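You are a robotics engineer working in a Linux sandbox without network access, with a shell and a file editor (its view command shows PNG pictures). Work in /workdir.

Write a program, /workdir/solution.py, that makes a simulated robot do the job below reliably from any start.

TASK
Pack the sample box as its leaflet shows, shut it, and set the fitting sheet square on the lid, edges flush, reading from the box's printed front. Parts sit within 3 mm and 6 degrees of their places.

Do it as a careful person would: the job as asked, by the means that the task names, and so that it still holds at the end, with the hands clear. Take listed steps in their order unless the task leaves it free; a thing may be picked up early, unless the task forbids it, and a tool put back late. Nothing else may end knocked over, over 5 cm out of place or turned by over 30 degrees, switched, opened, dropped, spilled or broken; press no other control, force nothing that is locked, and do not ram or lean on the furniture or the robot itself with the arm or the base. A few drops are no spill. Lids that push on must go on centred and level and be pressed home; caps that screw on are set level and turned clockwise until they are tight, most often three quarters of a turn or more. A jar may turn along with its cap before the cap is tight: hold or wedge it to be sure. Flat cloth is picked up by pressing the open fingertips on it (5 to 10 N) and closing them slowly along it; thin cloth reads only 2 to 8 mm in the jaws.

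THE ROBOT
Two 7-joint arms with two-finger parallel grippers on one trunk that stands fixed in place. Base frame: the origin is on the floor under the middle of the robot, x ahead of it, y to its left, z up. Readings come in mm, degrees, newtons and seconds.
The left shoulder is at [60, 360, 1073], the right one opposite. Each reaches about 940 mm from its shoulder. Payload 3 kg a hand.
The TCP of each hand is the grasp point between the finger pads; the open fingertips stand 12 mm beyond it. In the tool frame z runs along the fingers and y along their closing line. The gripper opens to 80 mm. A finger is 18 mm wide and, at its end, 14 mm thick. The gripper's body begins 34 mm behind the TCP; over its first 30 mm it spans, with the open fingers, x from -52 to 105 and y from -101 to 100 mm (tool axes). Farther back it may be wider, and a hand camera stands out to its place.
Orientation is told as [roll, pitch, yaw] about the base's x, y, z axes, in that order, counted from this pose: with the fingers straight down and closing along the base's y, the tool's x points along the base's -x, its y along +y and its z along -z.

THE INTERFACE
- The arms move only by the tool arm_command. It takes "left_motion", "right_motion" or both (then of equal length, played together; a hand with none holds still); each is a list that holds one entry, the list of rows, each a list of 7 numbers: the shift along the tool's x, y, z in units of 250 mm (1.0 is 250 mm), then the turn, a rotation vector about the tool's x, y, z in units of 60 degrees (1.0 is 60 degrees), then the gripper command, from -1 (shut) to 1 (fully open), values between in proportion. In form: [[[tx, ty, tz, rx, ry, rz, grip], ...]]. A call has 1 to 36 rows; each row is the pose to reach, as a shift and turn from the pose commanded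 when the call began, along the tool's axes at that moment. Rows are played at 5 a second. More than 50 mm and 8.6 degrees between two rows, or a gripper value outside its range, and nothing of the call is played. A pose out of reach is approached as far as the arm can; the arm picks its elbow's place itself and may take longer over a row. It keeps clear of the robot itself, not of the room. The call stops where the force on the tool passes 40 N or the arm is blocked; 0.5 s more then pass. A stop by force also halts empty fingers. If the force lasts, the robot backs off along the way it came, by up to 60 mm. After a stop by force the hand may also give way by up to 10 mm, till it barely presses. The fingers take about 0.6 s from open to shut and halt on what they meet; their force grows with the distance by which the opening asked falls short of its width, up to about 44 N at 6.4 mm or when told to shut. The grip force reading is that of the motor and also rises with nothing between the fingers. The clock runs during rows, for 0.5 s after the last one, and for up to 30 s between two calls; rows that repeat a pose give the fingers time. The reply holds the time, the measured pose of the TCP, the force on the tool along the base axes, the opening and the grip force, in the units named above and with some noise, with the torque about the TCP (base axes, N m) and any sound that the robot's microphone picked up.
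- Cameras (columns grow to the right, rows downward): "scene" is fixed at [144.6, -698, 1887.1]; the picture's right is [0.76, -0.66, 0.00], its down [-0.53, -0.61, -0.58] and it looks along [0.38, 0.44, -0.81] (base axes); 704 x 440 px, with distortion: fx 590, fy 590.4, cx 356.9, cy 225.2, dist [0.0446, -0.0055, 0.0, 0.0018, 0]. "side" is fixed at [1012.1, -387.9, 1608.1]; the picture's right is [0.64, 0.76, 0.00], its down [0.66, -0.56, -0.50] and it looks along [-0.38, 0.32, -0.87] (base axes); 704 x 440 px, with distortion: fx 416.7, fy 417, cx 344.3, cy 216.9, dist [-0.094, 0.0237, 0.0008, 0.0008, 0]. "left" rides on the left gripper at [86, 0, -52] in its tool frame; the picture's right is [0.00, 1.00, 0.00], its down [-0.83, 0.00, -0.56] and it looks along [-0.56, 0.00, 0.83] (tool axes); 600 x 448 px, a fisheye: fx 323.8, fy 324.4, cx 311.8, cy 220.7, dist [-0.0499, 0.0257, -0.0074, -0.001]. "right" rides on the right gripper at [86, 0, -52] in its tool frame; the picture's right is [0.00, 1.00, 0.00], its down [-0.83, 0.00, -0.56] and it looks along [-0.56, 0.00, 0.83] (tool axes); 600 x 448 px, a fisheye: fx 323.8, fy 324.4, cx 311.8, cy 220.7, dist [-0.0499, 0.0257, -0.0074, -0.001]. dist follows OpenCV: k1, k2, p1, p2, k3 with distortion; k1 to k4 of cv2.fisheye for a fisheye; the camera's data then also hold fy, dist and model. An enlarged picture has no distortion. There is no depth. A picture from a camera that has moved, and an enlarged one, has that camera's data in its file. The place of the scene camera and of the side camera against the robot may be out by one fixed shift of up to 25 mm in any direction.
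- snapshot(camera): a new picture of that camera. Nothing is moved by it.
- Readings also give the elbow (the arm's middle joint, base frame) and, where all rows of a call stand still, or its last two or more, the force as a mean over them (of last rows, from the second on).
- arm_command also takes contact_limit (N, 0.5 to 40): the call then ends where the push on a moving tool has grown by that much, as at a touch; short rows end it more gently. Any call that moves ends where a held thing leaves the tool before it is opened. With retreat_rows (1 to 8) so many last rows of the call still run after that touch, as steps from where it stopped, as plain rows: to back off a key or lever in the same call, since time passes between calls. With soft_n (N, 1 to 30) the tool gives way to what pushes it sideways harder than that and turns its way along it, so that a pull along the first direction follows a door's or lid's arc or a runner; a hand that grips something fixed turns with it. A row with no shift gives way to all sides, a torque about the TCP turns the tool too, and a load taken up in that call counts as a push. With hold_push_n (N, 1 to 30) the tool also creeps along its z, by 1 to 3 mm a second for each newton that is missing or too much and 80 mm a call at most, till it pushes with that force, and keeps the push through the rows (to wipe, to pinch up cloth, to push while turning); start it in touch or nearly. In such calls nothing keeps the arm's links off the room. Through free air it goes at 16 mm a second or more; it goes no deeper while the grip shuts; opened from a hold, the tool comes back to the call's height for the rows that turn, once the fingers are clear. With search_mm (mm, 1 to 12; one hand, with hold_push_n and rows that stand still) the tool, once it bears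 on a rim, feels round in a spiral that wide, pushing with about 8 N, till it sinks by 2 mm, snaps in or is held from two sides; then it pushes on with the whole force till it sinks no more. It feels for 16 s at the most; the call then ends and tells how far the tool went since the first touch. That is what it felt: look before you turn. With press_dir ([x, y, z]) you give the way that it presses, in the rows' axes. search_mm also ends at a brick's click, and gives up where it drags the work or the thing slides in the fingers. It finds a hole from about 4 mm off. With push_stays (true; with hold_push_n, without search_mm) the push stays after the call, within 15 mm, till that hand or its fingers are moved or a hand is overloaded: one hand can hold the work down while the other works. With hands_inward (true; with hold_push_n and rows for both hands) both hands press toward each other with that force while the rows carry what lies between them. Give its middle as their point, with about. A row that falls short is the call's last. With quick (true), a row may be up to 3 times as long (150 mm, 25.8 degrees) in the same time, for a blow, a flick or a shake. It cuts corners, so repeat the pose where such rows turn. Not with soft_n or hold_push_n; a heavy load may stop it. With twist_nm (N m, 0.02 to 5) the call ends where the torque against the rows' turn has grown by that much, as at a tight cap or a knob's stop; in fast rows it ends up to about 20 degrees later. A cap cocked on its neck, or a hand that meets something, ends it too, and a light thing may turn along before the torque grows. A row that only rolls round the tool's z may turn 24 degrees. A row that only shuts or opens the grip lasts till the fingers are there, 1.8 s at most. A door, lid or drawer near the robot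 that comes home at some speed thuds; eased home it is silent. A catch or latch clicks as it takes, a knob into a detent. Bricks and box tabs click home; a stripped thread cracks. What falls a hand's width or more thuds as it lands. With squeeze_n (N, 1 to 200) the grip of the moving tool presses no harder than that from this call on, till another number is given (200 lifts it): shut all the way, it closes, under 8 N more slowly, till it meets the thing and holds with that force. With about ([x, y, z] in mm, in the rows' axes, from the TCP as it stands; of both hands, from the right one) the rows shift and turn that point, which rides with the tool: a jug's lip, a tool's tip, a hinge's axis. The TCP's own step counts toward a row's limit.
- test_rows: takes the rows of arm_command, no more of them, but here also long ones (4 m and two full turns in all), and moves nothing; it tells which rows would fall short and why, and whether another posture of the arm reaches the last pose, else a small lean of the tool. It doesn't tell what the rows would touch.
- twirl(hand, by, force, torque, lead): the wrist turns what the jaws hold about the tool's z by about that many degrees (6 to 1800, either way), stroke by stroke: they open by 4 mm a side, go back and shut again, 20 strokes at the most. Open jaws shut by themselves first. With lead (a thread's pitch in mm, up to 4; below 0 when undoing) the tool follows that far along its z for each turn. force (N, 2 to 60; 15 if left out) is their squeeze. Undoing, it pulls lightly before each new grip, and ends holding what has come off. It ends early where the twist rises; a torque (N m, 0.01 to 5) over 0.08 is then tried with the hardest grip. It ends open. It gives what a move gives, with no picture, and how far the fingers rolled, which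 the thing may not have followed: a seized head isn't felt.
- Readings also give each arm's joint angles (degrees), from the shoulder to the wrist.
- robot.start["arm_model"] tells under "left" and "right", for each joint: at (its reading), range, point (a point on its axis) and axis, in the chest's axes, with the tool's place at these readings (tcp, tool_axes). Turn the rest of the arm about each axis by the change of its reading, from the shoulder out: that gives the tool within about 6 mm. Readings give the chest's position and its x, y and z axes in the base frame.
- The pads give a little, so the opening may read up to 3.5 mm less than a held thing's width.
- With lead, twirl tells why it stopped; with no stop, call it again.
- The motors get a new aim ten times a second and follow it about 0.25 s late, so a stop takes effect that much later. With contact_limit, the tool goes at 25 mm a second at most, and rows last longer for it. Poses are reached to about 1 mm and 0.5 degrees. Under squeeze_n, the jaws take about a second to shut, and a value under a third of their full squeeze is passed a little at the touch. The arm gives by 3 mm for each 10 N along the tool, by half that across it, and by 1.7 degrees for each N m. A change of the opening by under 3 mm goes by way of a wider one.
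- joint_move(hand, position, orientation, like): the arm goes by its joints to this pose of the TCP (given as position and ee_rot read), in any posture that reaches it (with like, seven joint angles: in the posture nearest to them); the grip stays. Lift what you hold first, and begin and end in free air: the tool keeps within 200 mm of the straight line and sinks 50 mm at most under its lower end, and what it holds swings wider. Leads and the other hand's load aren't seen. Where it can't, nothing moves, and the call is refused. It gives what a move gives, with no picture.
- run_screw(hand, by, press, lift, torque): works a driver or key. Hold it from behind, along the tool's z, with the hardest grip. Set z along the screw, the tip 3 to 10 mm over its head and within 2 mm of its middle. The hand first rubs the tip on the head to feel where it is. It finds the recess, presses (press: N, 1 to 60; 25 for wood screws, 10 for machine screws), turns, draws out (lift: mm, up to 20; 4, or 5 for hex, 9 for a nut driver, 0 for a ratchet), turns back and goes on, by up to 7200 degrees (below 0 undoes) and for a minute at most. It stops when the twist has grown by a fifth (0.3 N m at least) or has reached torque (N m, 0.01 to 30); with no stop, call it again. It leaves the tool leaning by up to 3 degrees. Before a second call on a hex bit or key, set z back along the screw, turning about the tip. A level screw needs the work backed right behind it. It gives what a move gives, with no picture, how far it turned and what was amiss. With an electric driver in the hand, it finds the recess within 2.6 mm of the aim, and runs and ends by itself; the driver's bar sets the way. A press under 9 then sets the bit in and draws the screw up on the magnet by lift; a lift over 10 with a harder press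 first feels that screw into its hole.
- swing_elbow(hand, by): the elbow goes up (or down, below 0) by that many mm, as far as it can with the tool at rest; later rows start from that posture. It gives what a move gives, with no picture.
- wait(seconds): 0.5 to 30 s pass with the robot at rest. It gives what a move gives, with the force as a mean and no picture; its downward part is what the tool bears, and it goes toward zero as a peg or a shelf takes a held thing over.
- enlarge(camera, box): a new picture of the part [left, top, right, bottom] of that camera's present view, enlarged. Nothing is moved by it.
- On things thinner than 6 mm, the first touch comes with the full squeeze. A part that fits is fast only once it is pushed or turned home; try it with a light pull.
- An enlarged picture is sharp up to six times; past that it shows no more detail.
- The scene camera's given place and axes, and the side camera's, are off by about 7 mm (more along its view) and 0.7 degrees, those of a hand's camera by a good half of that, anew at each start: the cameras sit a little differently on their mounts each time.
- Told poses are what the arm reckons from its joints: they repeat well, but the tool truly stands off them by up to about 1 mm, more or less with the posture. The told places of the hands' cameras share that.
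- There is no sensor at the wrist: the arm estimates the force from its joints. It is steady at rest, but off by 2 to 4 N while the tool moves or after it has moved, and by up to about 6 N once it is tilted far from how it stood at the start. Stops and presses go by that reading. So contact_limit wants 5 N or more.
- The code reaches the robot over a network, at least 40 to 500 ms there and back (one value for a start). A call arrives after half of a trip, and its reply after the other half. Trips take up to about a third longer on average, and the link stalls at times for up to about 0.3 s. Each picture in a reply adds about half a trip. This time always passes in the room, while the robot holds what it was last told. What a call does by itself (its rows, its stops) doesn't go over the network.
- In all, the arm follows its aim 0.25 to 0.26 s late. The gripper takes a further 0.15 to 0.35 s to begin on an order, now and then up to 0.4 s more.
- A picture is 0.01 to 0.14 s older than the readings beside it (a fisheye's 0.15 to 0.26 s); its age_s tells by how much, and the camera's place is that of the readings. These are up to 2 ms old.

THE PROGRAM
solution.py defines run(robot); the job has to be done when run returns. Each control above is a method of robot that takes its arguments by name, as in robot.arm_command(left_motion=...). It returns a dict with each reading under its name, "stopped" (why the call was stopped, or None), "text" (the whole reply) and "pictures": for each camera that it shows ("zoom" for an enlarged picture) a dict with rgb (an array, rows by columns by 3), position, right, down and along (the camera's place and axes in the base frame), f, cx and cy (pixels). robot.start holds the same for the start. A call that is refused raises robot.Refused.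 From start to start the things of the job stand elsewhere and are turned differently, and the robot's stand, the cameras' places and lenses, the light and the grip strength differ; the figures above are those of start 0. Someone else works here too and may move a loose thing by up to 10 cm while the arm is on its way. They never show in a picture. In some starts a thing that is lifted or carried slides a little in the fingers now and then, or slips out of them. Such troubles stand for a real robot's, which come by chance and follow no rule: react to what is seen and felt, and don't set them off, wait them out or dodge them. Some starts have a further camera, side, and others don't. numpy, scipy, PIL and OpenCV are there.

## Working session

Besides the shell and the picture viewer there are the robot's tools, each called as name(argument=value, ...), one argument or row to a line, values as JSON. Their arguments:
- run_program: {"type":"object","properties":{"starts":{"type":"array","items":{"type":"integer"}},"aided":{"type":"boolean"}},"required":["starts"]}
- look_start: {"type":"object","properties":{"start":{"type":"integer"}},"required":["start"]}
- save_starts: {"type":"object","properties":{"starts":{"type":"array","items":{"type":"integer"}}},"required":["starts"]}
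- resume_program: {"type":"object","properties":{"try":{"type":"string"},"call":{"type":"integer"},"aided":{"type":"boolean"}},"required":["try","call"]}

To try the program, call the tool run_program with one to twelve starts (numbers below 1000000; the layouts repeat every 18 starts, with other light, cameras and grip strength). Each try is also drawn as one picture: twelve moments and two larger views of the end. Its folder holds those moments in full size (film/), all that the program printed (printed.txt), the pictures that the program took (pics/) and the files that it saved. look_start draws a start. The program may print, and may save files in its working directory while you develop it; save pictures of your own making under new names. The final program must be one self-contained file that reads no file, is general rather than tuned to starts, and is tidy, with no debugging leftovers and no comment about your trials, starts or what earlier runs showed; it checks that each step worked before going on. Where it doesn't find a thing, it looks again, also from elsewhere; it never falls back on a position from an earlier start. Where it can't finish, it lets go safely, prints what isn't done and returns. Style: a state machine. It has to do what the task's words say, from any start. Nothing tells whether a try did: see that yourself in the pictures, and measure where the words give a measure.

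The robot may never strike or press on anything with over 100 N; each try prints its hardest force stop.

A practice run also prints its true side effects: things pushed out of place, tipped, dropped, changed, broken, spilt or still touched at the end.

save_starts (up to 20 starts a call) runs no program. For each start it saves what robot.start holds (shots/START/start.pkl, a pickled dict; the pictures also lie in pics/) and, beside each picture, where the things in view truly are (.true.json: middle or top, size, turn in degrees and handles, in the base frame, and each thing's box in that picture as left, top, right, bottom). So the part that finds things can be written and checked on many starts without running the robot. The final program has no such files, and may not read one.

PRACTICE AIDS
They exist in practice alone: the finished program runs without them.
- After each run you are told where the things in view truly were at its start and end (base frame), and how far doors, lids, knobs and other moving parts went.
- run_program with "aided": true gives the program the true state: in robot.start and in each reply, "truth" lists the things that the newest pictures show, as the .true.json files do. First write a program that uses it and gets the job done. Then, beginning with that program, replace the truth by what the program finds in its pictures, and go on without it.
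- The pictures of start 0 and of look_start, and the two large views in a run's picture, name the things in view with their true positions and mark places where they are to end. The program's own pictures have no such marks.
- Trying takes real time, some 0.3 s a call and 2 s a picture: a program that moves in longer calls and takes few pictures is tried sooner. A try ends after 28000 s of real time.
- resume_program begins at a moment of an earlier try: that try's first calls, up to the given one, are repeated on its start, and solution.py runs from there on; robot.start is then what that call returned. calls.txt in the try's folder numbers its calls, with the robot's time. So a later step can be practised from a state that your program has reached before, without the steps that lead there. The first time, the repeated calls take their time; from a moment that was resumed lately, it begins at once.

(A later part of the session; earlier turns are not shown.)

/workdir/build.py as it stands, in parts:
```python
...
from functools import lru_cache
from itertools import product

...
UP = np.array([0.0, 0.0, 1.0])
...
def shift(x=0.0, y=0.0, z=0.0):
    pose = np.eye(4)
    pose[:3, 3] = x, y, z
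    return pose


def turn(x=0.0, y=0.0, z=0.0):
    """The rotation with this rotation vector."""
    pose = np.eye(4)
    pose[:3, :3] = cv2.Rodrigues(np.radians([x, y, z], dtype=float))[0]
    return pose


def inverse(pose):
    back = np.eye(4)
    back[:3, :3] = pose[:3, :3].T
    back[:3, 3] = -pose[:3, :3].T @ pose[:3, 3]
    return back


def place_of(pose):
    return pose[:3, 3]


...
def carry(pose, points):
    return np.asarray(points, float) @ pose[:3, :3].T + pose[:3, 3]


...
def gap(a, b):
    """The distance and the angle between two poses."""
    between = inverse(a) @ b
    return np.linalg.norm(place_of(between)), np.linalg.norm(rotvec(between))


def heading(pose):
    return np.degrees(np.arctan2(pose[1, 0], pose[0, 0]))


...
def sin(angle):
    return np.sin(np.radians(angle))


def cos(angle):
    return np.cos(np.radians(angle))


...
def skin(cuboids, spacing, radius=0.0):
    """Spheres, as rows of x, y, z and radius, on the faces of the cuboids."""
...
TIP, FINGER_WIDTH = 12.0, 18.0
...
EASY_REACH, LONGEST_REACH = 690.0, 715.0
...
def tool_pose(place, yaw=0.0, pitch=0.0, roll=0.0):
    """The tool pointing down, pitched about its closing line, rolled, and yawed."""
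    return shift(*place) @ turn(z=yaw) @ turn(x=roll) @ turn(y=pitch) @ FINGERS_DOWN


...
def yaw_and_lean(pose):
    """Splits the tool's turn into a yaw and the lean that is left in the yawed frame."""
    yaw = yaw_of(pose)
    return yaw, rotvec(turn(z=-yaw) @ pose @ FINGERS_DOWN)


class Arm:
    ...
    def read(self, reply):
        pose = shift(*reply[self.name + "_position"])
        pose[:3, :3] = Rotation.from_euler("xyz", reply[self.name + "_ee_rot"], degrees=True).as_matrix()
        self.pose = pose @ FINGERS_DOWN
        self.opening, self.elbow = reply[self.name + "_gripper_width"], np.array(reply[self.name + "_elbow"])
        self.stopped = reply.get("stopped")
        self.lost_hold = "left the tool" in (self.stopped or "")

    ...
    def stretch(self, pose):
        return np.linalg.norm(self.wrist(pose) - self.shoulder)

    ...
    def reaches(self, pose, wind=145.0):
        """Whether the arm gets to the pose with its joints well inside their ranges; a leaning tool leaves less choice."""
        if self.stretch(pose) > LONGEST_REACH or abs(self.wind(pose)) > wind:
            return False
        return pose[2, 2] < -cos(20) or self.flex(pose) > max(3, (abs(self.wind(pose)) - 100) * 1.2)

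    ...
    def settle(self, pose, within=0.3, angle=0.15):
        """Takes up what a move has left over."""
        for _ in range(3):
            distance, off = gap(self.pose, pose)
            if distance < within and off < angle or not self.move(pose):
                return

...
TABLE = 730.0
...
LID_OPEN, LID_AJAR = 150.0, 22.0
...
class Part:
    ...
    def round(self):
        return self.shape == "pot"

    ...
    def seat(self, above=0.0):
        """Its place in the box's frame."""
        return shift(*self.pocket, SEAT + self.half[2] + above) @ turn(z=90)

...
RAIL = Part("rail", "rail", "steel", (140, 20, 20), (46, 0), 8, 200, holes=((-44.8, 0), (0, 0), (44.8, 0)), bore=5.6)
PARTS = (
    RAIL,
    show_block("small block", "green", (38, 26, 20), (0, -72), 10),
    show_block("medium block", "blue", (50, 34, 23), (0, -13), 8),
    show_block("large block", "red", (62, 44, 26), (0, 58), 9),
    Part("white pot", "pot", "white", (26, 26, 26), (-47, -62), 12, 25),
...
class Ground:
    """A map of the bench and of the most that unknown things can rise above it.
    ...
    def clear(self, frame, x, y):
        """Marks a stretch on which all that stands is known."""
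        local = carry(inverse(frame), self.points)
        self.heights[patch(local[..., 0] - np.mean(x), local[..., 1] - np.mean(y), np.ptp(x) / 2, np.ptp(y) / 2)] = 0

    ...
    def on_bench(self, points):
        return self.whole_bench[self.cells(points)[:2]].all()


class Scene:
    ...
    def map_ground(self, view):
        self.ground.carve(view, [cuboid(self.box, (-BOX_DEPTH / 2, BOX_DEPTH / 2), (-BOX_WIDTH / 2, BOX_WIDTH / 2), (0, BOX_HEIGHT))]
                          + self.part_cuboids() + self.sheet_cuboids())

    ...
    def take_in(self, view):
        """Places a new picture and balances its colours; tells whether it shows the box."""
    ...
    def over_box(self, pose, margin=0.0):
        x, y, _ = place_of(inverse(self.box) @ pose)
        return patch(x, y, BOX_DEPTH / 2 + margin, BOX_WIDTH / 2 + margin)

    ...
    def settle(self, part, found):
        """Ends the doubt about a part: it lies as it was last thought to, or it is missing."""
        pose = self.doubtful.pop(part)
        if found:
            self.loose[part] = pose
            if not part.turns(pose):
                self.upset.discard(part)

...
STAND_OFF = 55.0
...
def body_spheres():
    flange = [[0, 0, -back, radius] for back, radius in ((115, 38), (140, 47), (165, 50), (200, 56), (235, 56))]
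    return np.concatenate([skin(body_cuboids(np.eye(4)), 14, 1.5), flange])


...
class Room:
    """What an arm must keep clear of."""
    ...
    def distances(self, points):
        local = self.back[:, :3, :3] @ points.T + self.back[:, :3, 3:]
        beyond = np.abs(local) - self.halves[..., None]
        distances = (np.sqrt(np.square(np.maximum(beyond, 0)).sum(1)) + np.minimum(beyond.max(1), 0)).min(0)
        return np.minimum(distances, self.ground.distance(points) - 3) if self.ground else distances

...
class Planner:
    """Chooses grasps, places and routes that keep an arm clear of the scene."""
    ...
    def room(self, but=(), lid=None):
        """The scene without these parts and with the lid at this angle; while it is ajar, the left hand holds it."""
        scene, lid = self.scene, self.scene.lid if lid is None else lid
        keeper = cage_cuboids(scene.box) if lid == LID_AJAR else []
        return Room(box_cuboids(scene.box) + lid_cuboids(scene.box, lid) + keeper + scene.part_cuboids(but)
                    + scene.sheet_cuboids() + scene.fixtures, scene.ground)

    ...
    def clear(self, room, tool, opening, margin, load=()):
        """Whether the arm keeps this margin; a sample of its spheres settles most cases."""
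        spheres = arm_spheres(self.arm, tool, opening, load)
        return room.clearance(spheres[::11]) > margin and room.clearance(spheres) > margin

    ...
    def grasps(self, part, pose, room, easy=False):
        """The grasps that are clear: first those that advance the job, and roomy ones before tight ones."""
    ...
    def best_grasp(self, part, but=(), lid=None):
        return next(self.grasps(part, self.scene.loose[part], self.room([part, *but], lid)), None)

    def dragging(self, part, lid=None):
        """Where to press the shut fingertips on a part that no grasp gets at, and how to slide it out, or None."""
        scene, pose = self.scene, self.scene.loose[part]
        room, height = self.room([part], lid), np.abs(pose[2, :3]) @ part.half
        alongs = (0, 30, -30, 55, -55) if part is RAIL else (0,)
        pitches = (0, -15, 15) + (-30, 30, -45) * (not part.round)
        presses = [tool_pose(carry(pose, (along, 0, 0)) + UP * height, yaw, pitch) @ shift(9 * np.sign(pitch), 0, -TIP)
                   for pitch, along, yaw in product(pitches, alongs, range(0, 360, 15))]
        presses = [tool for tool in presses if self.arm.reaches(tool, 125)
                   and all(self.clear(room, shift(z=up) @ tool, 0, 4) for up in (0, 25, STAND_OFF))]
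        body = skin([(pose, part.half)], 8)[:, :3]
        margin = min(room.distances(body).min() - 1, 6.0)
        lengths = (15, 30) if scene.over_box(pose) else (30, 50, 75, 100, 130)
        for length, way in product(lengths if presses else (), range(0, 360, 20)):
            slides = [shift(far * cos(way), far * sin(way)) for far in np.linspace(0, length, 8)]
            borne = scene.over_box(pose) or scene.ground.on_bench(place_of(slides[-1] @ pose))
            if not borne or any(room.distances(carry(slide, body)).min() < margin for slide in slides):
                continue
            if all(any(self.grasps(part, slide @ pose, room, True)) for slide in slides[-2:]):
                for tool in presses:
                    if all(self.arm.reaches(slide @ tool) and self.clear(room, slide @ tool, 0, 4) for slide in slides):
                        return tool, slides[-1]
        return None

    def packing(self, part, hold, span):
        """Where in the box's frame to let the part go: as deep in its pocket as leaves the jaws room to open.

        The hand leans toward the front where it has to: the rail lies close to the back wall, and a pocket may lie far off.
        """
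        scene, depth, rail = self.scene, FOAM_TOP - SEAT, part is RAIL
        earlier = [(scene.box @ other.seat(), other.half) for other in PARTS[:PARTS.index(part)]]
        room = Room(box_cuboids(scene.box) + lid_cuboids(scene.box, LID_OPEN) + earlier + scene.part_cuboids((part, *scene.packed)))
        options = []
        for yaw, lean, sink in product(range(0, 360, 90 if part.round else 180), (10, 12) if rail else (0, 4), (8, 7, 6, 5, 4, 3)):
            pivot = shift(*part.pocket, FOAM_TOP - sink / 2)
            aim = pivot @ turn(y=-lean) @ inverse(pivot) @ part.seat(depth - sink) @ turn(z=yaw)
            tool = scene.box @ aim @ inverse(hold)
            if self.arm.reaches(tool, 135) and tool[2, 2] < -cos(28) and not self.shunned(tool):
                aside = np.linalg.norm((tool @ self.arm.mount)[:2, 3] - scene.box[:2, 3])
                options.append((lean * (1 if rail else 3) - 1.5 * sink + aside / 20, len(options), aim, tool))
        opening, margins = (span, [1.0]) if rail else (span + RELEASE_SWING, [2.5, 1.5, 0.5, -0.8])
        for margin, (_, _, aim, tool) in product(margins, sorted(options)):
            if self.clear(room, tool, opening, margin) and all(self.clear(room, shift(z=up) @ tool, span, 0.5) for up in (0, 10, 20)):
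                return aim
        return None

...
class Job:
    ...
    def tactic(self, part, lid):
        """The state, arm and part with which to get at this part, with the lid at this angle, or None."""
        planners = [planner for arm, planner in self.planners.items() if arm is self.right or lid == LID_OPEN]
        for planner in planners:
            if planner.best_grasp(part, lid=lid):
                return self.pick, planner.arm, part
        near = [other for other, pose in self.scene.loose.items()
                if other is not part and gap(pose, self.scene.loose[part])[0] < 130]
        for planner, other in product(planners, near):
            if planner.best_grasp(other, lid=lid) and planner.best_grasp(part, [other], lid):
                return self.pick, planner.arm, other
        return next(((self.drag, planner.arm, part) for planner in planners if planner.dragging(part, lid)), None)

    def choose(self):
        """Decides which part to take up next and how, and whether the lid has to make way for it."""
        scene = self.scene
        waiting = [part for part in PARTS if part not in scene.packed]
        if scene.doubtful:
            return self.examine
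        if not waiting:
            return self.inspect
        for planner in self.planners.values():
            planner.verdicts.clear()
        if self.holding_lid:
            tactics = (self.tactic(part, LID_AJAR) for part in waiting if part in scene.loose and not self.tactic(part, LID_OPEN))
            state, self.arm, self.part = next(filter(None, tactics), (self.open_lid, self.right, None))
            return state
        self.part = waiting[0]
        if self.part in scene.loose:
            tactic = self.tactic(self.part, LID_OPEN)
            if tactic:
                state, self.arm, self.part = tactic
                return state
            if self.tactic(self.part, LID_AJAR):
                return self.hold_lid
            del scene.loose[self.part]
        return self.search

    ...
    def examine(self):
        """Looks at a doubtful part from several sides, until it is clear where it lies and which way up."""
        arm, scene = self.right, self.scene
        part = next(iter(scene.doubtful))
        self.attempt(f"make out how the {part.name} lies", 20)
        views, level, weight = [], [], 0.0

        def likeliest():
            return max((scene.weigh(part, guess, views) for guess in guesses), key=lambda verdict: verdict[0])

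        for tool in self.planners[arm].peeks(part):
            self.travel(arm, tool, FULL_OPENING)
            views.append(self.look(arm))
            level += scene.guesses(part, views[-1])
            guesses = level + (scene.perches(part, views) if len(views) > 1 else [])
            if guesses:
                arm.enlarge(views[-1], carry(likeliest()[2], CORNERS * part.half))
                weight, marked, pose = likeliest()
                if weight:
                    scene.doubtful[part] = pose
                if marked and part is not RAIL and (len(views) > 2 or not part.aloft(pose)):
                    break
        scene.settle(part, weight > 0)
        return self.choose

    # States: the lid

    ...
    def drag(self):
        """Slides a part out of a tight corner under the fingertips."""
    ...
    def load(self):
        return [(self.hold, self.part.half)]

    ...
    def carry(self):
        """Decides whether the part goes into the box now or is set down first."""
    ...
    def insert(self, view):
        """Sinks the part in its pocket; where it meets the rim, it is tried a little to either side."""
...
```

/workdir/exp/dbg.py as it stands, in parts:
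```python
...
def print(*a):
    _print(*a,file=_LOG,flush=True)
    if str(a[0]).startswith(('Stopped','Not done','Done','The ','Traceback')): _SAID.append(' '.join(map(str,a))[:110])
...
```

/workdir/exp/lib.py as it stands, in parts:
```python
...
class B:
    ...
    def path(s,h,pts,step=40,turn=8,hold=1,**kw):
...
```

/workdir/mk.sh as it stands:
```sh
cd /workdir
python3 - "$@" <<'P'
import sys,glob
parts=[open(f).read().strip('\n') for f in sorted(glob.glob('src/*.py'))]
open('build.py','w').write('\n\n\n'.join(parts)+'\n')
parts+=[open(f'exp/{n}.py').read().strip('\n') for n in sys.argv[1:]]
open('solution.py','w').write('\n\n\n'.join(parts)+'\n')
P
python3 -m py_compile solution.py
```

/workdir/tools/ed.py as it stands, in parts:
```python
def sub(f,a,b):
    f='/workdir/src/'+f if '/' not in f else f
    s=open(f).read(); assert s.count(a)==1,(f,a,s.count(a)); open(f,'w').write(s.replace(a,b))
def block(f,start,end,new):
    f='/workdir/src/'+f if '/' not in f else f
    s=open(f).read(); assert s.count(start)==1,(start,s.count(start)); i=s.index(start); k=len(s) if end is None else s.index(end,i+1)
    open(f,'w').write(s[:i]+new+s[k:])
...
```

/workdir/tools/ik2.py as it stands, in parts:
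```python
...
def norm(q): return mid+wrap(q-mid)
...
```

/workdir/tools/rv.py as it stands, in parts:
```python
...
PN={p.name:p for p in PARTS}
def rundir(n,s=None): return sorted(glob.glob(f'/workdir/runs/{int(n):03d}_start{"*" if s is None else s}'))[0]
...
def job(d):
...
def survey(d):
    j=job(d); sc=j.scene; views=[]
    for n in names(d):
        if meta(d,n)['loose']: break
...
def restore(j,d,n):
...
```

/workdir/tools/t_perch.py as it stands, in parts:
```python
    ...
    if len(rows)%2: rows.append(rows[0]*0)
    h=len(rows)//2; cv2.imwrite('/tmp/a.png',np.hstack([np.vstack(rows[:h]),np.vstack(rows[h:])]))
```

```bash
cd /workdir && cat > tools/moves.py <<'E'
import sys,re,glob,json,os,numpy as np
seen=set(); n=0
for d in sorted(glob.glob('/workdir/runs/*_start*')):
    f=d+'/log.txt'
    if not os.path.exists(f): continue
    s=int(d.split('start')[1]); L=open(f).read().split('\n')
    T=json.load(open(glob.glob(f'/workdir/shots/{s%18}/pics/*scene*.true.json')[0])); T=T if isinstance(T,list) else T['things']
    new=s not in seen; seen.add(s); n+=new
    for i,l in enumerate(L):
        m=re.match(r'\s+doubt (.*?) \[(.*?)\] truth \(\[(.*?)\], (.*?), (.*?)\)',l)
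        if m and not any('slipped' in x or 'set_aside' in x for x in L[max(0,i-4):i+1]):
            a=np.array(m[2].split(),float); b=np.array(m[3].split(','),float)
            if np.linalg.norm(a-b)>15 and a[2]<750: print(d[-14:],s%18,m[1],a,(b-a).round(),round(np.linalg.norm(b-a)),m[4],'|',[x.split()[2] for x in L[:i] if x.startswith('#')][-1])
print(n)
E
python3 tools/moves.py; cat exp/dbg.py | head -70
```

```text
uns/033_start5 5 small block [ 815. -254.  740.] [-94.  10.   0.] 95 -89.0 | pick
ns/043_start36 0 rail [ 834. -325.  740.] [-16. -56.   0.] 58 12.0 | close_on
ns/043_start39 3 rail [ 740. -189.  740.] [-7. -6. 12.] 15 108.0 | examine
ns/043_start39 3 rail [ 730. -202.  740.] [-31.  -9.  19.] 37 137.0 | examine
ns/043_start41 5 rail [ 746. -263.  740.] [19. 61.  0.] 64 -101.0 | pick
ns/044_start62 8 rail [ 794. -273.  740.] [ 11. -43.   0.] 44 99.0 | pick
ns/045_start75 3 rail [ 772. -232.  740.] [ 10. -63.   0.] 64 -22.0 | pick
ns/045_start77 5 small block [ 835. -163.  740.] [25. 50.  0.] 56 -89.0 | close_on
ns/046_start83 11 large block [ 845. -187.  743.] [29. 56.  0.] 63 156.0 | pick
ns/046_start83 11 large block [ 869. -228.  743.] [ 6. 20.  0.] 21 154.0 | drag
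s/047_start118 10 small block [ 598. -348.  740.] [52. -7.  0.] 52 120.0 | close_on
s/049_start136 10 rail [ 791. -313.  740.] [32. 57.  0.] 65 -94.0 | pick
s/049_start152 8 rail [ 794. -274.  740.] [ 78. -51.   0.] 93 105.0 | pick
s/050_start100 10 rail [ 791. -312.  740.] [-24.  82.   0.] 85 -90.0 | pick
s/050_start136 10 yellow pot [ 478. -314.  744.] [ 81. -48.   0.] 94 -53.0 | pick
s/051_start101 11 large block [ 844. -188.  743.] [ 61. -30.   0.] 68 177.0 | pick
s/051_start103 13 rail [ 881. -265.  740.] [ 11. -79.   0.] 80 46.0 | close_on
73
import json, time, traceback
_T={}; _N=[0]; _J=[None]
_TN={'rail':'sample rail','small block':'small show block','medium block':'medium show block','large block':'large show block','white pot':'white cap pot','orange pack':'orange seal pack','yellow pot':'yellow grease pot'}
np.set_printoptions(precision=2,suppress=True,linewidth=200)
_LOG=open('log.txt','w'); _print=print; _SAID=[]
def print(*a):
    _print(*a,file=_LOG,flush=True)
    if str(a[0]).startswith(('Stopped','Not done','Done','The ','Traceback')): _SAID.append(' '.join(map(str,a))[:110])
def _f(p): return 'None' if p is None else f'{place_of(p)} {rotvec(p)}'
class _R:
    def __init__(s,r): s.r=r; s.start=r.start; s.Refused=r.Refused; s.n=0; s.t=0
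    def __getattr__(s,k):
        def call(**a):
            try: z=getattr(s.r,k)(**a)
            except s.r.Refused as e: print('  REFUSED',k,e); raise
            s.n+=1; s.t=z.get('time_s',s.t); s.last=z
            for t in z.get('truth') or []: _T[t['name']]=t
            if z.get('stopped'): print(f'  #{s.n} STOP',z['stopped'][8:75])
            if z.get('heard'): print(f'  #{s.n} heard',z['heard'])
            if k=='test_rows' and 'fall short' in z['text']: print(f'  #{s.n} test:',z['text'][:160].replace('\n',' '))
            if k=='arm_command': s.cmd=z
            if k=='swing_elbow': print('   elbow',z[a['hand']+'_joint angles'])
            return z
        return call
def _wrap(cls,name,after):
    f=getattr(cls,name)
    def g(*a,**k):
        r=f(*a,**k); after(r,*a,**k); return r
    setattr(cls,name,g)
def _pic(v,arm):
    j=_J[0]; z=j.robot.last; p=z['pictures'][arm.name]; n=f'v{j.robot.n:03d}'; v.name=n
    cv2.imwrite(n+'.png',p['rgb'][:,:,::-1]); d={k:(x.tolist() if hasattr(x,'tolist') else x) for k,x in p.items() if k!='rgb'}
    sc=j.scene; d.update(tool=arm.pose.tolist(),width=arm.opening,hand=arm.name,truth=z.get('truth'),state=sc.state.tolist(),cover=sc.cover.tolist(),lid=sc.lid,
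        part=j.part and j.part.name,hold=None if j.hold is None else j.hold.tolist(),doubtful={p.name:q.tolist() for p,q in sc.doubtful.items()},upset=[p.name for p in sc.upset],packed={p.name:q.tolist() for p,q in sc.packed.items()},loose={p.name:q.tolist() for p,q in sc.loose.items()},
        sheet=None if sc.sheet is None else sc.sheet.tolist(),rest=None if sc.rest is None else sc.rest.tolist(),bench={k:x.tolist() for k,x in sc.bench.items()})
    json.dump(d,open(n+'.json','w'))
_wrap(Arm,'picture',_pic)
def _play(r,arm,poses,*a,**k):
    if not r: print(f'  #{_J[0].robot.n} short',arm.name,np.array(gap(arm.pose,poses[-1])),'joints',_J[0].robot.cmd[arm.name+'_joint angles'],'F',_J[0].robot.cmd[arm.name+'_contact_force'],'w',arm.opening)
_wrap(Arm,'play',_play)
_wrap(Scene,'take_in',lambda r,s,v: None if r else print('  ',v.name,'no box'))
def _held(r,s,part,hold,v):
    o='' if r is None or not v.shows_box else 'in box '+_f(inverse(s.box@part.seat())@v.true_tool@r)
    print('  ',v.name,'held w',v.opening,'d',_f(None if r is None else r@inverse(hold)),o)
_wrap(Scene,'fit_held',_held)
_wrap(Scene,'fit_in_box',lambda r,s,p,v: print('  ',v.name,'pocket',_f(None if r is None else inverse(s.box@p.seat())@r)))
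_wrap(Scene,'lid_angle',lambda r,s,v: print('  ',v.name,'lid',r and round(r,1),_T.get('sample box lid',{}).get('now','')))
_wrap(Scene,'find_part',lambda r,s,p,vs: print('   find',p.name,r and carry(inverse(s.box),place_of({**s.loose,**s.doubtful}[p])).round(),vs[-1].name))
_wrap(Scene,'fit_sheet',lambda r,s,p,vs,*a: print('  ',vs[-1].name,'sheet',_f(None if r is None else inverse(s.sheet_place)@r)))
_wrap(Arm,'take_posture',lambda r,a,*z: print('   posture',a.name,_J[0].robot.last[a.name+'_joint angles']))
_wrap(Arm,'grip',lambda r,a,w,**k: w or print('   grip',a.opening))
_wrap(Scene,'find_fixture',lambda r,s,f,v: print('   fixtures',len(s.fixtures)))
_wrap(Planner,'parking',lambda r,s,p,h,w: print('   parking',r and _f(inverse(s.scene.box)@r[1]),r and yaw_and_lean(r[0].tool)))
def _tr(p):
    t=_T.get(_TN[p.name]); return t and (t['centre'],t['yaw'],t['tilt'])
_wrap(Scene,'settle',lambda r,s,p,f: print('   settle',p.name,*((place_of(s.loose[p]).round(),'z',s.loose[p][:3,2].round(2),'turns',p.turns(s.loose[p])) if f else ['MISSING']),'truth',_tr(p)))
_wrap(Scene,'doubt',lambda r,s,p,q: print('   doubt',p.name,place_of(q).round(),'truth',_tr(p)))
def _zoom(r,a,v,pts):
    if v.zoom:
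        p=_J[0].robot.last['pictures']['zoom']; cv2.imwrite('z'+v.name+'.png',p['rgb'][:,:,::-1]); json.dump({k:(x.tolist() if hasattr(x,'tolist') else x) for k,x in p.items() if k!='rgb'},open('z'+v.name+'.json','w'))
_wrap(Arm,'enlarge',_zoom)
def _state(name):
    f=getattr(Job,name)
    def g(j,*a):
        print(f'#{j.robot.n} t={j.robot.t:.0f} {name}',j.part.name+' '+j.arm.name[0] if j.part and name in('pick','search','set_aside','pack','drag') else '',
              *([round(yaw_and_lean(a[1])[0]),yaw_and_lean(a[1])[1].round(),'jaws',a[0].jaws,'out',a[0].out] if name=='close_on' else []))
        return f(j,*a)
    setattr(Job,name,g)
for _n in 'centre_rail examine press_lid inspect drag survey search hold_lid open_lid shut_lid pick close_on set_aside pack withdraw dropped locate_sheet scoop_sheet lay_sheet square_sheet'.split(): _state(_n)
def run(robot):
```

```bash
cd /workdir && cat > tools/mc_cache.py <<'E'
import sys; sys.path.insert(0,'/workdir/tools')
from rv import *
R="045_start72 045_start73 045_start74 045_start75 045_start76 045_start77 045_start78 045_start79 051_start98 046_start81 050_start154 051_start101 046_start84 051_start103 046_start86 046_start87 046_start88 046_start89".split()
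os.makedirs('/workdir/mc',exist_ok=True)
for r in R[int(sys.argv[1])::2]:
    d='/workdir/runs/'+r; s=int(r.split('start')[1])%18
    j,views=survey(d); sc=j.scene
    D=dict(sc.__dict__); D['loose']={p.name:q for p,q in sc.loose.items()}; D['doubtful']={p.name:q for p,q in sc.doubtful.items()}; D['upset']=set(); D['ground']=dict(sc.ground.__dict__); D['dir']=d
    pickle.dump(D,open(f'/workdir/mc/{s}.pkl','wb')); print(s,len(sc.loose),len(sc.doubtful),len(sc.fixtures),flush=True)
E
cat >> tools/rv.py <<'E'
def cached(s):
    D=pickle.load(open(f'/workdir/mc/{s}.pkl','rb')); j=job(D.pop('dir')); sc=j.scene; g=D.pop('ground'); sc.__dict__.update(D)
    sc.loose={PN[k]:v for k,v in {**D['loose'],**D['doubtful']}.items()}; sc.doubtful={}; sc.ground=Ground(sc.box); sc.ground.__dict__.update(g)
    return j
E
export OMP_NUM_THREADS=1; (python3 tools/mc_cache.py 0 & python3 tools/mc_cache.py 1; wait)
```

```text
0 7 0 4
1 7 0 4
2 7 0 4
3 6 0 4
4 7 0 4
5 7 0 4
6 6 0 4
7 7 0 4
8 7 0 4
9 7 0 4
10 7 0 4
11 7 0 4
12 7 0 4
13 7 0 4
14 7 0 4
15 6 0 4
16 7 0 4
17 7 0 4
```

```bash
cd /workdir && cat > tools/mc_move.py <<'E'
import sys,time; sys.path.insert(0,'/workdir/tools')
from rv import *
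# usage: parity N part-index…
par,N=int(sys.argv[1]),int(sys.argv[2]); res=[]
for s in range(par,18,2):
    j=cached(s); sc=j.scene; base=dict(sc.loose)
    for k in map(int,sys.argv[3:]):
        part=PARTS[k]
        if part not in base: continue
        sc.packed={p:p.seat() for p in PARTS[:k]}; rng=np.random.default_rng(s*10+k); out=''
        n=0
        for _ in range(200):
            if n==N: break
            far,way,yaw=rng.uniform(45,100),rng.uniform(0,360),rng.uniform(-15,15)
            pose=shift(far*cos(way),far*sin(way))@base[part]@turn(z=yaw)
            sc.loose={p:q for p,q in base.items() if p not in PARTS[:k]}; sc.loose[part]=pose
            pl=j.planners[j.right]; room=pl.room([part]); body=skin([(pose,part.half)],8)[:,:3]
            if room.distances(body).min()<4 or body[:,0].min()<440: continue
            n+=1
            for p in j.planners.values(): p.verdicts.clear()
            t0=time.time(); t=j.tactic(part,LID_OPEN); c='.'
            if t is None: c='L' if j.tactic(part,LID_AJAR) else 'X'
            elif t[0].__name__=='drag': c='d'
            elif t[2] is not part: c='o'
            out+=c; res.append((s,k,pose,c,time.time()-t0))
        print(s,part.name,place_of(base[part])[:2].round(),round(heading(base[part])),out,'rack',place_of(sc.fixtures[0][0])[:2].round(),flush=True)
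pickle.dump(res,open(f'/tmp/mc{par}.pkl','wb'))
E
export OMP_NUM_THREADS=1; time (python3 tools/mc_move.py 0 14 0 & python3 tools/mc_move.py 1 14 0; wait)
```

```text
0 rail [ 833. -325.] 9 ...........d.. rack [ 665. -438.]
2 rail [ 799. -215.] 132 .........L.L.L rack [ 664. -388.]
4 rail [ 813. -141.] 69 ..LLLLLLLLLLdL rack [ 666. -438.]
1 rail [ 829. -166.] -5 .LLX....L..L.L rack [ 715. -288.]
6 rail [ 830. -332.] 135 ..d........... rack [ 665. -439.]
3 rail [ 772. -232.] 161 ......L......d rack [ 665. -438.]
8 rail [ 794. -274.] 100 ....d...d..... rack [ 665. -439.]
10 rail [ 792. -313.] 89 .............. rack [ 667. -439.]
5 rail [ 746. -264.] 79 .L...L........ rack [ 665. -489.]
12 rail [ 792. -195.] 8 .X............ rack [ 665. -288.]
7 rail [ 840. -342.] 43 .............. rack [ 665. -438.]
9 rail [ 793. -226.] 122 .............. rack [ 665. -338.]
11 rail [ 887. -326.] 107 ........X..XXX rack [ 765. -488.]
14 rail [ 781. -248.] 90 .......d...... rack [ 665. -438.]
13 rail [ 880. -264.] 42 XX..X.X..XXX.. rack [ 665. -337.]
16 rail [ 800. -106.] 42 ..dL..LL....dL rack [ 665. -387.]
15 rail [ 856. -118.] 132 L...XXLL...LX. rack [ 715. -337.]
17 rail [787.   5.] 20 LL.LdLLLLLLLLd rack [ 665. -288.]
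real	1m29.790s
user	2m29.404s
sys	0m0.892s
```

```bash
cd /workdir && cat > tools/mc_show.py <<'E'
import sys; sys.path.insert(0,'/workdir/tools')
from rv import *
res=sum((pickle.load(open(f'/tmp/mc{p}.pkl','rb')) for p in (0,1)),[])
bad={}
for s,k,pose,c,t in res:
    if c in sys.argv[1]: bad.setdefault(s,[]).append((k,pose))
tiles=[]
for s,L in sorted(bad.items()):
    j=cached(s); sc=j.scene
    xs,ys=np.arange(1080,420,-1.5),np.arange(200,-620,-1.5); X,Y=np.meshgrid(xs,ys,indexing='ij')
    room=j.planners[j.right].room([PARTS[k] for k,_ in L]); im=np.full((*X.shape,3),255,np.uint8)
    for h,col in ((4,(150,220,150)),(45,(0,200,200)),(80,(0,120,255)),(150,(0,0,200))):
        P=np.stack([X,Y,0*X+TABLE+h],-1).reshape(-1,3); m=np.concatenate([room.distances(p)<0.5 for p in np.array_split(P,20)]).reshape(X.shape); im[m]=col
    st=np.array([[j.right.stretch(tool_pose((x,y,TABLE+24)))>LONGEST_REACH for y in ys[::4]] for x in xs[::4]]); st=cv2.resize(st.astype(np.uint8),im.shape[1::-1],interpolation=0)>0; im[st]=im[st]*0.85
    for n,(k,pose) in enumerate(L):
        c=carry(pose,np.array([[1,1,0],[1,-1,0],[-1,-1,0],[-1,1,0]])*PARTS[k].half); px=np.int32(np.c_[200-c[:,1],1080-c[:,0]]/1.5)
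        cv2.polylines(im,[px],True,(0,0,0)); cv2.putText(im,str(n),tuple(map(int,px[0])),0,0.4,(255,0,0))
    cv2.putText(im,str(s),(5,430),0,0.7,(0,0,0),2); tiles.append(im)
while len(tiles)%3: tiles.append(tiles[0]*0)
cv2.imwrite('/tmp/a.png',np.vstack([np.hstack(tiles[i:i+3]) for i in range(0,len(tiles),3)]))
E
rm -f /tmp/a.png; python3 tools/mc_show.py X
```

```text
(no output)
```

View /tmp/a.png

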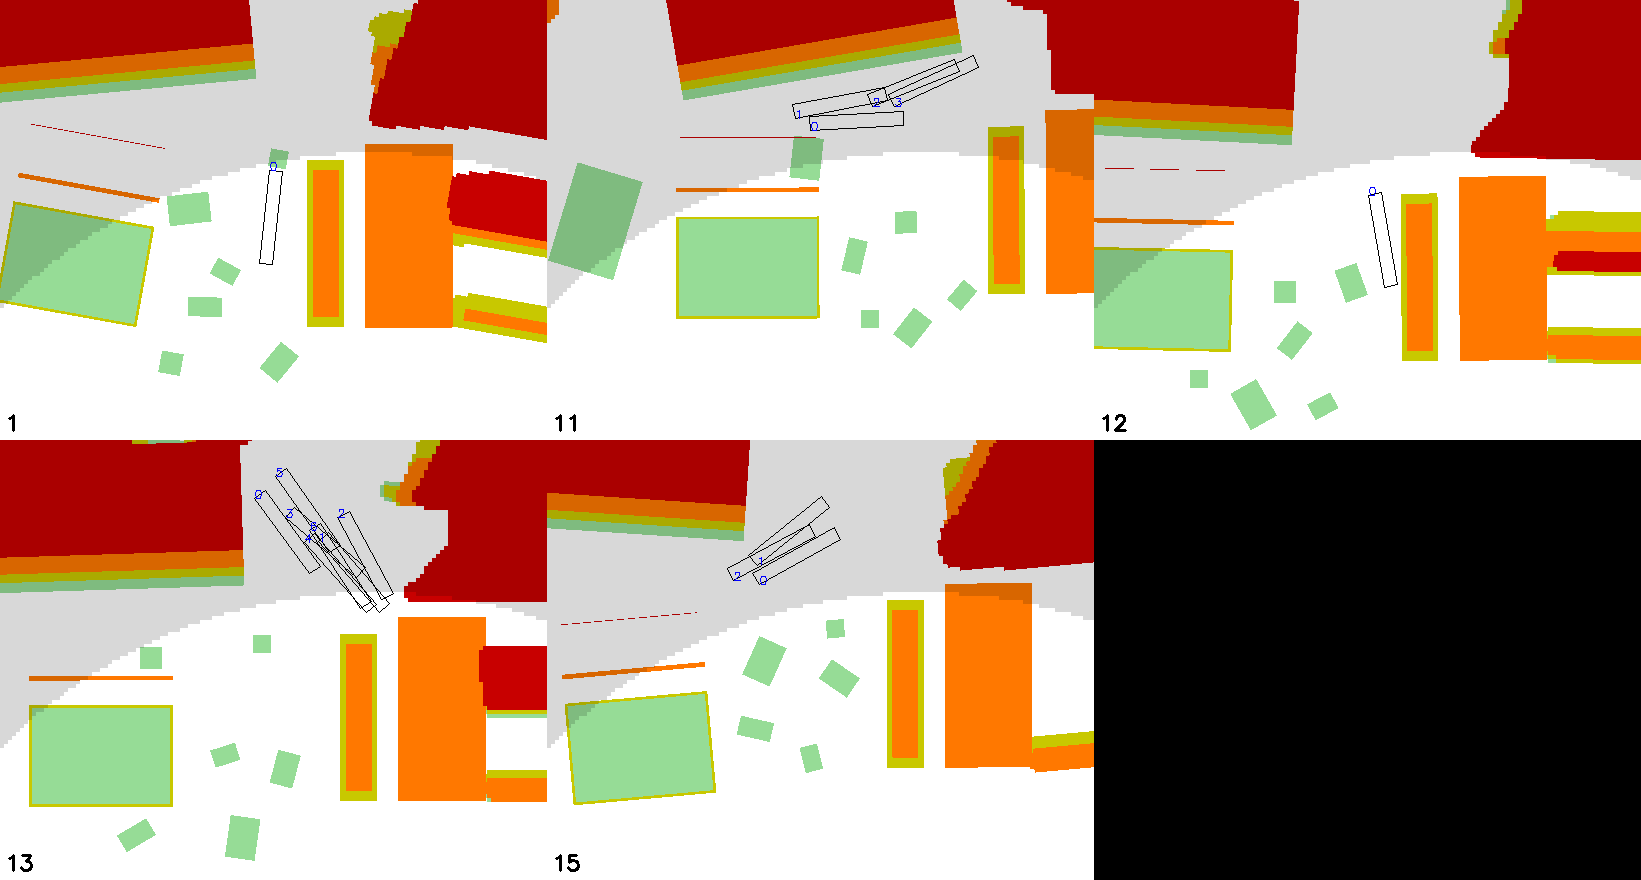

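```bash
cd /workdir && cp /tmp/mc0.pkl /tmp/mcr0.pkl && cp /tmp/mc1.pkl /tmp/mcr1.pkl && cat > /tmp/t3.py <<'E'
import sys; sys.path.insert(0,'/workdir/tools')
from rv import *
res=sum((pickle.load(open(f'/tmp/mcr{p}.pkl','rb')) for p in (0,1)),[])
res.append((13,0,shift(892,-344,740)@turn(z=46),'X',0))
for s,k,pose,c,t in res:
    if c!='X': continue
    j=cached(s); sc=j.scene; part=PARTS[k]; sc.loose[part]=pose; pl=j.planners[j.right]; arm=j.right; room=pl.room([part]); o={}
    for pitch,along,yaw in product((0,-15,15,-22,22,-30,30,38,45,52,60),(0,30,-30,45,-45,60,-60),range(0,360,15)):
        tool=tool_pose(carry(pose,(along,0,0))+UP*10,yaw,pitch)@shift(9*np.sign(pitch),0,-TIP)
        if arm.reaches(tool,140) and all(pl.clear(room,shift(z=up)@tool,0,3) for up in (0,25,55)): o.setdefault(pitch,[]).append((along,yaw))
    print(s,place_of(pose).round(),round(heading(pose)),{p:(len(v),v[0]) for p,v in o.items()})
E
python3 /tmp/t3.py
```

```text
12 [ 720. -233.  740.] 10 {-22: (1, (60, 285)), -30: (1, (60, 285)), 30: (17, (0, 75)), 38: (16, (0, 60)), 45: (14, (0, 60)), 52: (13, (0, 75)), 60: (8, (0, 90))}
1 [ 754. -206.  740.] -6 {0: (2, (-45, 285)), -15: (6, (0, 285)), -22: (1, (-30, 300)), 22: (26, (0, 60)), 30: (27, (0, 60)), 38: (25, (0, 75)), 45: (16, (0, 90)), 52: (9, (0, 90)), 60: (1, (0, 120))}
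11 [ 899. -265.  740.] 93 {-22: (5, (-45, 30)), 22: (1, (-60, 150)), -30: (9, (-30, 45)), 30: (1, (-60, 135))}
11 [ 926. -239.  740.] 101 {}
11 [ 956. -350.  740.] 112 {}
11 [ 959. -380.  740.] 115 {}
13 [ 942. -231.  740.] 36 {-22: (1, (-60, 45)), -30: (3, (-30, 30))}
13 [ 881. -331.  740.] 41 {-30: (6, (30, 315)), 30: (4, (30, 135)), 38: (3, (30, 135)), 45: (2, (30, 150))}
13 [ 907. -348.  740.] 28 {}
13 [ 926. -288.  740.] 50 {-30: (4, (0, 0)), 30: (2, (-30, 150)), 38: (2, (-30, 135)), 45: (2, (-30, 150))}
13 [ 880. -311.  740.] 41 {-22: (2, (0, 330)), 22: (2, (0, 150)), -30: (8, (0, 330)), 30: (4, (0, 150)), 38: (1, (30, 150))}
13 [ 974. -262.  740.] 35 {-30: (2, (-60, 0)), 30: (1, (-60, 165)), 38: (1, (-45, 165))}
13 [ 891. -311.  740.] 33 {-22: (2, (0, 315)), 22: (2, (0, 135)), -30: (3, (0, 330)), 30: (3, (0, 150)), 38: (2, (0, 150))}
15 [ 906. -175.  740.] 119 {-30: (4, (0, 0)), 30: (3, (0, 180)), 38: (2, (0, 165)), 45: (5, (0, 150)), 52: (1, (-30, 150))}
15 [ 943. -164.  740.] 129 {}
15 [ 911. -137.  740.] 118 {}
13 [ 892. -344.  740.] 46 {-30: (1, (45, 345)), 30: (1, (45, 165)), 38: (2, (30, 135)), 45: (3, (30, 135))}
```

```bash
cd /workdir && cat > /tmp/e1.py <<'E'
import sys; sys.path.insert(0,'/workdir/tools')
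from ed import *
block(P,"    def dragging(self, part, lid=None):","    def packing(self","""    def dragging(self, part, but=(), lid=None):
        \"\"\"Where to press the shut fingertips on a part that no grasp gets at, and how to slide it out, or None.

        It is slid to an easy grasp by the shortest way, or else to any grasp by the longest.
        \"\"\"
        scene, pose = self.scene, self.scene.loose[part]
        room, height = self.room([part, *but], lid), np.abs(pose[2, :3]) @ part.half
        alongs = (0, 30, -30, 45, -45, 60, -60) if part is RAIL else (0,)
        pitches = (0, -15, 15) + (-22, 22, -30, 30, 38, -45, 45) * (not part.round)
        presses = [tool_pose(carry(pose, (along, 0, 0)) + UP * height, yaw, pitch) @ shift(9 * np.sign(pitch), 0, -TIP)
                   for pitch, along, yaw in product(pitches, alongs, range(0, 360, 15))]
        presses = [tool for tool in presses if self.arm.reaches(tool, 135)
                   and all(self.clear(room, shift(z=up) @ tool, 0, 3) for up in (0, 25, STAND_OFF))]
        body = skin([(pose, part.half)], 8)[:, :3]
        margin = min(room.distances(body).min() - 1, 6.0)
        boxed, longest = scene.over_box(pose), {}
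        for length, way in product((15, 30) if boxed else (30, 50, 75, 100, 130, 160), range(0, 360, 20) if presses else ()):
            slides = [shift(far * cos(way), far * sin(way)) for far in np.linspace(0, length, 8)]
            end = place_of(slides[-1] @ pose)
            borne = boxed or scene.ground.on_bench(end) or carry(inverse(scene.box), end)[0] > 0
            if borne and all(room.distances(carry(slide, body)).min() > margin for slide in slides):
                tool = next((tool for tool in presses if all(
                    self.arm.reaches(slide @ tool) and self.clear(room, slide @ tool, 0, 3) for slide in slides[::-1])), None)
                if tool is not None:
                    longest[way] = length, tool, slides
                    if all(any(self.grasps(part, slide @ pose, room, True)) for slide in slides[-2:]):
                        return tool, slides[-1]
        for _, tool, slides in sorted(longest.values(), key=lambda drag: -drag[0]):
            if all(any(self.grasps(part, slide @ pose, room)) for slide in slides[-2:]):
                return tool, slides[-1]
        return None

""")
block(J,"        planners = [planner for arm, planner in self.planners.items()","    def choose(self)","""        planners = [planner for arm, planner in self.planners.items() if arm is self.right or lid == LID_OPEN]
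        near = [other for other, pose in self.scene.loose.items()
                if other is not part and gap(pose, self.scene.loose[part])[0] < 130]
        for state, plan in ((self.pick, Planner.best_grasp), (self.drag, Planner.dragging)):
            for planner in planners:
                if plan(planner, part, [], lid):
                    return state, planner.arm, part
            for planner, other in product(planners, near):
                if planner.best_grasp(other, lid=lid) and plan(planner, part, [other], lid):
                    return self.pick, planner.arm, other
        return None

""")
sub(J,"""        scene.settle(part, weight > 0)
""","""        scene.settle(part, weight > 0)
        for view in views:
            scene.map_ground(view)
""")
E
python3 /tmp/e1.py; cat tools/ed.py; sh mk.sh dbg; cat > tools/mc_again.py <<'E'
import sys,time; sys.path.insert(0,'/workdir/tools')
from rv import *
res=sum((pickle.load(open(f'{sys.argv[1]}{p}.pkl','rb')) for p in (0,1)),[])
res.append((13,0,shift(892,-344,740)@turn(z=46),'X',0))
for s,k,pose,c,t in res:
    if c not in sys.argv[2]: continue
    j=cached(s); sc=j.scene; part=PARTS[k]; sc.loose[part]=pose; sc.packed={p:p.seat() for p in PARTS[:k]}; sc.loose={p:q for p,q in sc.loose.items() if p not in sc.packed}
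    t0=time.time(); o=''
    for lid in (LID_OPEN,LID_AJAR):
        t=j.tactic(part,lid)
        if t:
            o=f'{lid} {t[0].__name__} {t[1].name} {t[2].name}'
            if t[0].__name__=='drag': tool,sl=j.planners[t[1]].dragging(part,[],lid); o+=f' {yaw_and_lean(tool)} at {carry(inverse(pose),carry(tool,(0,0,12))).round()} by {place_of(sl).round()}'
            break
    print(s,part.name,place_of(pose).round(),round(heading(pose)),o,round(time.time()-t0,1),flush=True)
E
python3 tools/mc_again.py /tmp/mcr X
```

```text
def sub(f,a,b):
    f='/workdir/src/'+f if '/' not in f else f
    s=open(f).read(); assert s.count(a)==1,(f,a,s.count(a)); open(f,'w').write(s.replace(a,b))
def block(f,start,end,new):
    f='/workdir/src/'+f if '/' not in f else f
    s=open(f).read(); assert s.count(start)==1,(start,s.count(start)); i=s.index(start); k=len(s) if end is None else s.index(end,i+1)
    open(f,'w').write(s[:i]+new+s[k:])
B,TH,V,S,P,J='10_base.py','20_things.py','30_vision.py','40_scene.py','50_plan.py','60_job.py'
12 rail [ 720. -233.  740.] 10 150.0 drag right rail (np.float64(90.0), array([-0., 30.,  0.])) at [-46.  -8.  14.] by [122.  44.   0.] 3.8
1 rail [ 754. -206.  740.] -6 150.0 drag right rail (np.float64(-75.00000000000003), array([0., 0., 0.])) at [-45.   0.  10.] by [ 9. 49.  0.] 14.0
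11 rail [ 899. -265.  740.] 93 150.0 drag right rail (np.float64(29.999999999999996), array([  0., -22.,  -0.])) at [-41.  -7.  13.] by [ -9. -49.   0.] 3.7
11 rail [ 926. -239.  740.] 101  2.1
11 rail [ 956. -350.  740.] 112  1.2
11 rail [ 959. -380.  740.] 115  1.2
13 rail [ 942. -231.  740.] 36 150.0 drag right rail (np.float64(14.999999999999998), array([ -0., -30.,   0.])) at [-38.  -3.  14.] by [-75.   0.   0.] 1.5
13 rail [ 881. -331.  740.] 41 150.0 drag right rail (np.float64(-30.00000000000003), array([  0., -30.,  -0.])) at [33. -7. 14.] by [-15.  26.   0.] 3.8
13 rail [ 907. -348.  740.] 28  1.5
13 rail [ 926. -288.  740.] 50 150.0 drag right rail (np.float64(-0.0), array([  0., -30.,   0.])) at [ 5. -6. 14.] by [-70.  26.   0.] 2.0
13 rail [ 880. -311.  740.] 41 150.0 drag right rail (np.float64(-30.00000000000003), array([ -0., -22.,  -0.])) at [ 3. -8. 13.] by [15. 26.  0.] 4.7
13 rail [ 974. -262.  740.] 35 150.0 drag right rail (np.float64(-14.999999999999996), array([  0., -30.,  -0.])) at [-55.  -6.  14.] by [-47.  17.   0.] 2.3
13 rail [ 891. -311.  740.] 33 150.0 drag right rail (np.float64(-30.00000000000003), array([  0., -30.,  -0.])) at [ 4. -7. 14.] by [23. 19.  0.] 3.9
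15 rail [ 906. -175.  740.] 119 150.0 drag right rail (np.float64(165.0), array([ 0., 38.,  0.])) at [-35.  -5.  16.] by [-70.  26.   0.] 2.8
15 rail [ 943. -164.  740.] 129  1.2
15 rail [ 911. -137.  740.] 118 22.0 drag right rail (np.float64(-0.0), array([  0., -30.,   0.])) at [56. -7. 14.] by [-47.  17.   0.] 4.1
13 rail [ 892. -344.  740.] 46  7.6
```

```bash
cd /workdir && cat > /tmp/t4.py <<'E'
import sys; sys.path.insert(0,'/workdir/tools')
from rv import *
d=rundir(51,103); j=cached(13); sc=j.scene; part=RAIL; pose=shift(892,-344,740)@turn(z=46)
for n in ('v036','v039'):
    v,m=restore(j,d,n); sc.doubtful={}; sc.loose[RAIL]=pose; sc.take_in(v); sc.map_ground(v)
pl=j.planners[j.right]; arm=j.right; room=pl.room([part])
print(j.tactic(RAIL,LID_OPEN))
presses=[]
for pitch,along,yaw in product((0,-15,15,-22,22,-30,30,38,45,52,60),(0,30,-30,45,-45,60,-60),range(0,360,15)):
    tool=tool_pose(carry(pose,(along,0,0))+UP*10,yaw,pitch)@shift(9*np.sign(pitch),0,-TIP)
    if arm.reaches(tool,135) and all(pl.clear(room,shift(z=up)@tool,0,3) for up in (0,25,55)):
        o={}
        for way in range(40,200,20):
            far=0
            while far<160 and arm.reaches(t:=shift((far+10)*cos(way),(far+10)*sin(way))@tool) and pl.clear(room,t,0,3): far+=10
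            o[way]=far
        print(pitch,along,yaw,round(arm.stretch(tool)),o)
for y in range(-340,-200,20): print(y,[int(any(pl.grasps(part,shift(x,y,740)@turn(z=46),room))) for x in range(820,910,15)])
E
python3 /tmp/t4.py
```

```text
None
-30 30 330 708 {40: 0, 60: 10, 80: 20, 100: 30, 120: 40, 140: 40, 160: 40, 180: 10}
-30 30 345 700 {40: 10, 60: 20, 80: 40, 100: 40, 120: 50, 140: 70, 160: 10, 180: 0}
-30 45 0 708 {40: 0, 60: 10, 80: 20, 100: 0, 120: 0, 140: 0, 160: 0, 180: 0}
-30 45 345 711 {40: 0, 60: 0, 80: 10, 100: 30, 120: 30, 140: 60, 160: 70, 180: 20}
30 30 150 708 {40: 0, 60: 10, 80: 20, 100: 30, 120: 40, 140: 40, 160: 40, 180: 10}
30 30 165 700 {40: 10, 60: 20, 80: 40, 100: 40, 120: 50, 140: 30, 160: 10, 180: 0}
30 45 165 711 {40: 0, 60: 0, 80: 10, 100: 30, 120: 30, 140: 60, 160: 40, 180: 20}
38 30 135 711 {40: 0, 60: 0, 80: 10, 100: 10, 120: 10, 140: 10, 160: 10, 180: 10}
38 30 150 697 {40: 20, 60: 20, 80: 20, 100: 30, 120: 40, 140: 30, 160: 30, 180: 10}
38 45 150 708 {40: 0, 60: 10, 80: 10, 100: 10, 120: 10, 140: 30, 160: 30, 180: 40}
45 30 135 705 {40: 10, 60: 0, 80: 0, 100: 0, 120: 0, 140: 0, 160: 0, 180: 0}
45 30 150 689 {40: 20, 60: 20, 80: 20, 100: 20, 120: 10, 140: 10, 160: 10, 180: 10}
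45 45 150 700 {40: 0, 60: 0, 80: 0, 100: 0, 120: 10, 140: 20, 160: 20, 180: 10}
-340 [0, 0, 0, 0, 0, 0]
-320 [0, 0, 0, 1, 0, 0]
-300 [1, 1, 1, 0, 1, 0]
-280 [1, 1, 1, 1, 1, 1]
-260 [1, 1, 1, 1, 1, 1]
-240 [1, 1, 1, 1, 1, 1]
-220 [1, 1, 1, 1, 1, 1]
```

```bash
cd /workdir && cat > /tmp/e1.py <<'E'
import sys; sys.path.insert(0,'/workdir/tools')
from ed import *
block(P,"    def dragging(self, part,","    def packing(self","""    def presses(self, part, pose, room):
        \"\"\"Poses with the shut fingertips on top of a part, the most upright first.\"\"\"
        height, solid = np.abs(pose[2, :3]) @ part.half, Room([(pose, part.half)])
        alongs = (0, 30, -30, 45, -45, 60, -60) if part is RAIL else (0,)
        pitches = (0, -15, 15) + (-22, 22, -30, 30, 38, -45, 45) * (not part.round)
        for pitch, along, yaw in product(pitches, alongs, range(0, 360, 15)):
            tool = tool_pose(carry(pose, (along, 0, 0)) + UP * height, yaw, pitch) @ shift(9 * np.sign(pitch), 0, -TIP)
            if (self.arm.reaches(tool, 135) and all(self.clear(room, shift(z=up) @ tool, 0, 3) for up in (0, 25, STAND_OFF))
                    and solid.distances(carry(tool, body_spheres()[:, :3])).min() > 4):
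                yield tool

    def dragging(self, part, but=(), lid=None):
        \"\"\"Where to press on a part that no grasp gets at, and how to slide it out, or None.

        It is slid to an easy grasp by the shortest way, or else to any grasp by the longest.
        \"\"\"
        scene, pose, room = self.scene, self.scene.loose[part], self.room([part, *but], lid)
        presses, body = list(self.presses(part, pose, room)), skin([(pose, part.half)], 8)[:, :3]
        margin, boxed, drags = min(room.distances(body).min() - 1, 6.0), scene.over_box(pose), []

        def free(tool):
            return self.arm.reaches(tool) and self.clear(room, tool, 0, 3)

        for way in range(0, 360, 20) if presses else ():
            slides = (shift(far * cos(way), far * sin(way)) for far in range(10, 31 if boxed else 161, 10))
            slides, tools = list(takewhile(lambda slide: room.distances(carry(slide, body)).min() > margin, slides)), []
            for tool in presses:
                if len(tools) < len(slides) and free(slides[len(tools)] @ tool):
                    tools += [tool] * (len(list(takewhile(free, (slide @ tool for slide in slides)))) - len(tools))
            drags += [(count, tool, slides[count - 1:count + 1], count == len(tools) - 1) for count, tool in enumerate(tools)
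                      if count and (boxed or scene.borne(slides[count] @ pose))]
        drags.sort(key=lambda drag: drag[0])
        for easy, choice in ((True, drags), (False, [drag for drag in drags[::-1] if drag[3]])):
            for _, tool, ends, _ in choice:
                if all(any(self.grasps(part, slide @ pose, room, easy)) for slide in ends):
                    return tool, ends[-1]
        return None

""")
sub(B,"from itertools import product","from itertools import product, takewhile")
E
python3 /tmp/e1.py; grep -n "def over_box" -A8 src/40_scene.py
```

```text
277:    def over_box(self, pose, margin=0.0):
278-        x, y, _ = place_of(inverse(self.box) @ pose)
279-        return patch(x, y, BOX_DEPTH / 2 + margin, BOX_WIDTH / 2 + margin)
280-
281-    def guesses(self, part, view):
282-        """The poses, any way up, that a doubtful part may have where it is thought to be, or nearby on the bench or the foam."""
283-        thought, flips = self.doubtful[part], part.rests[:2]
284-        poses = [seen[1] for seen in (self.sight(part, thought @ flip, [view], 4.0) for flip in flips) if seen][:1]
285-        for floor in (0, FOAM_TOP)[:1 + self.over_box(thought, 70)]:
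```

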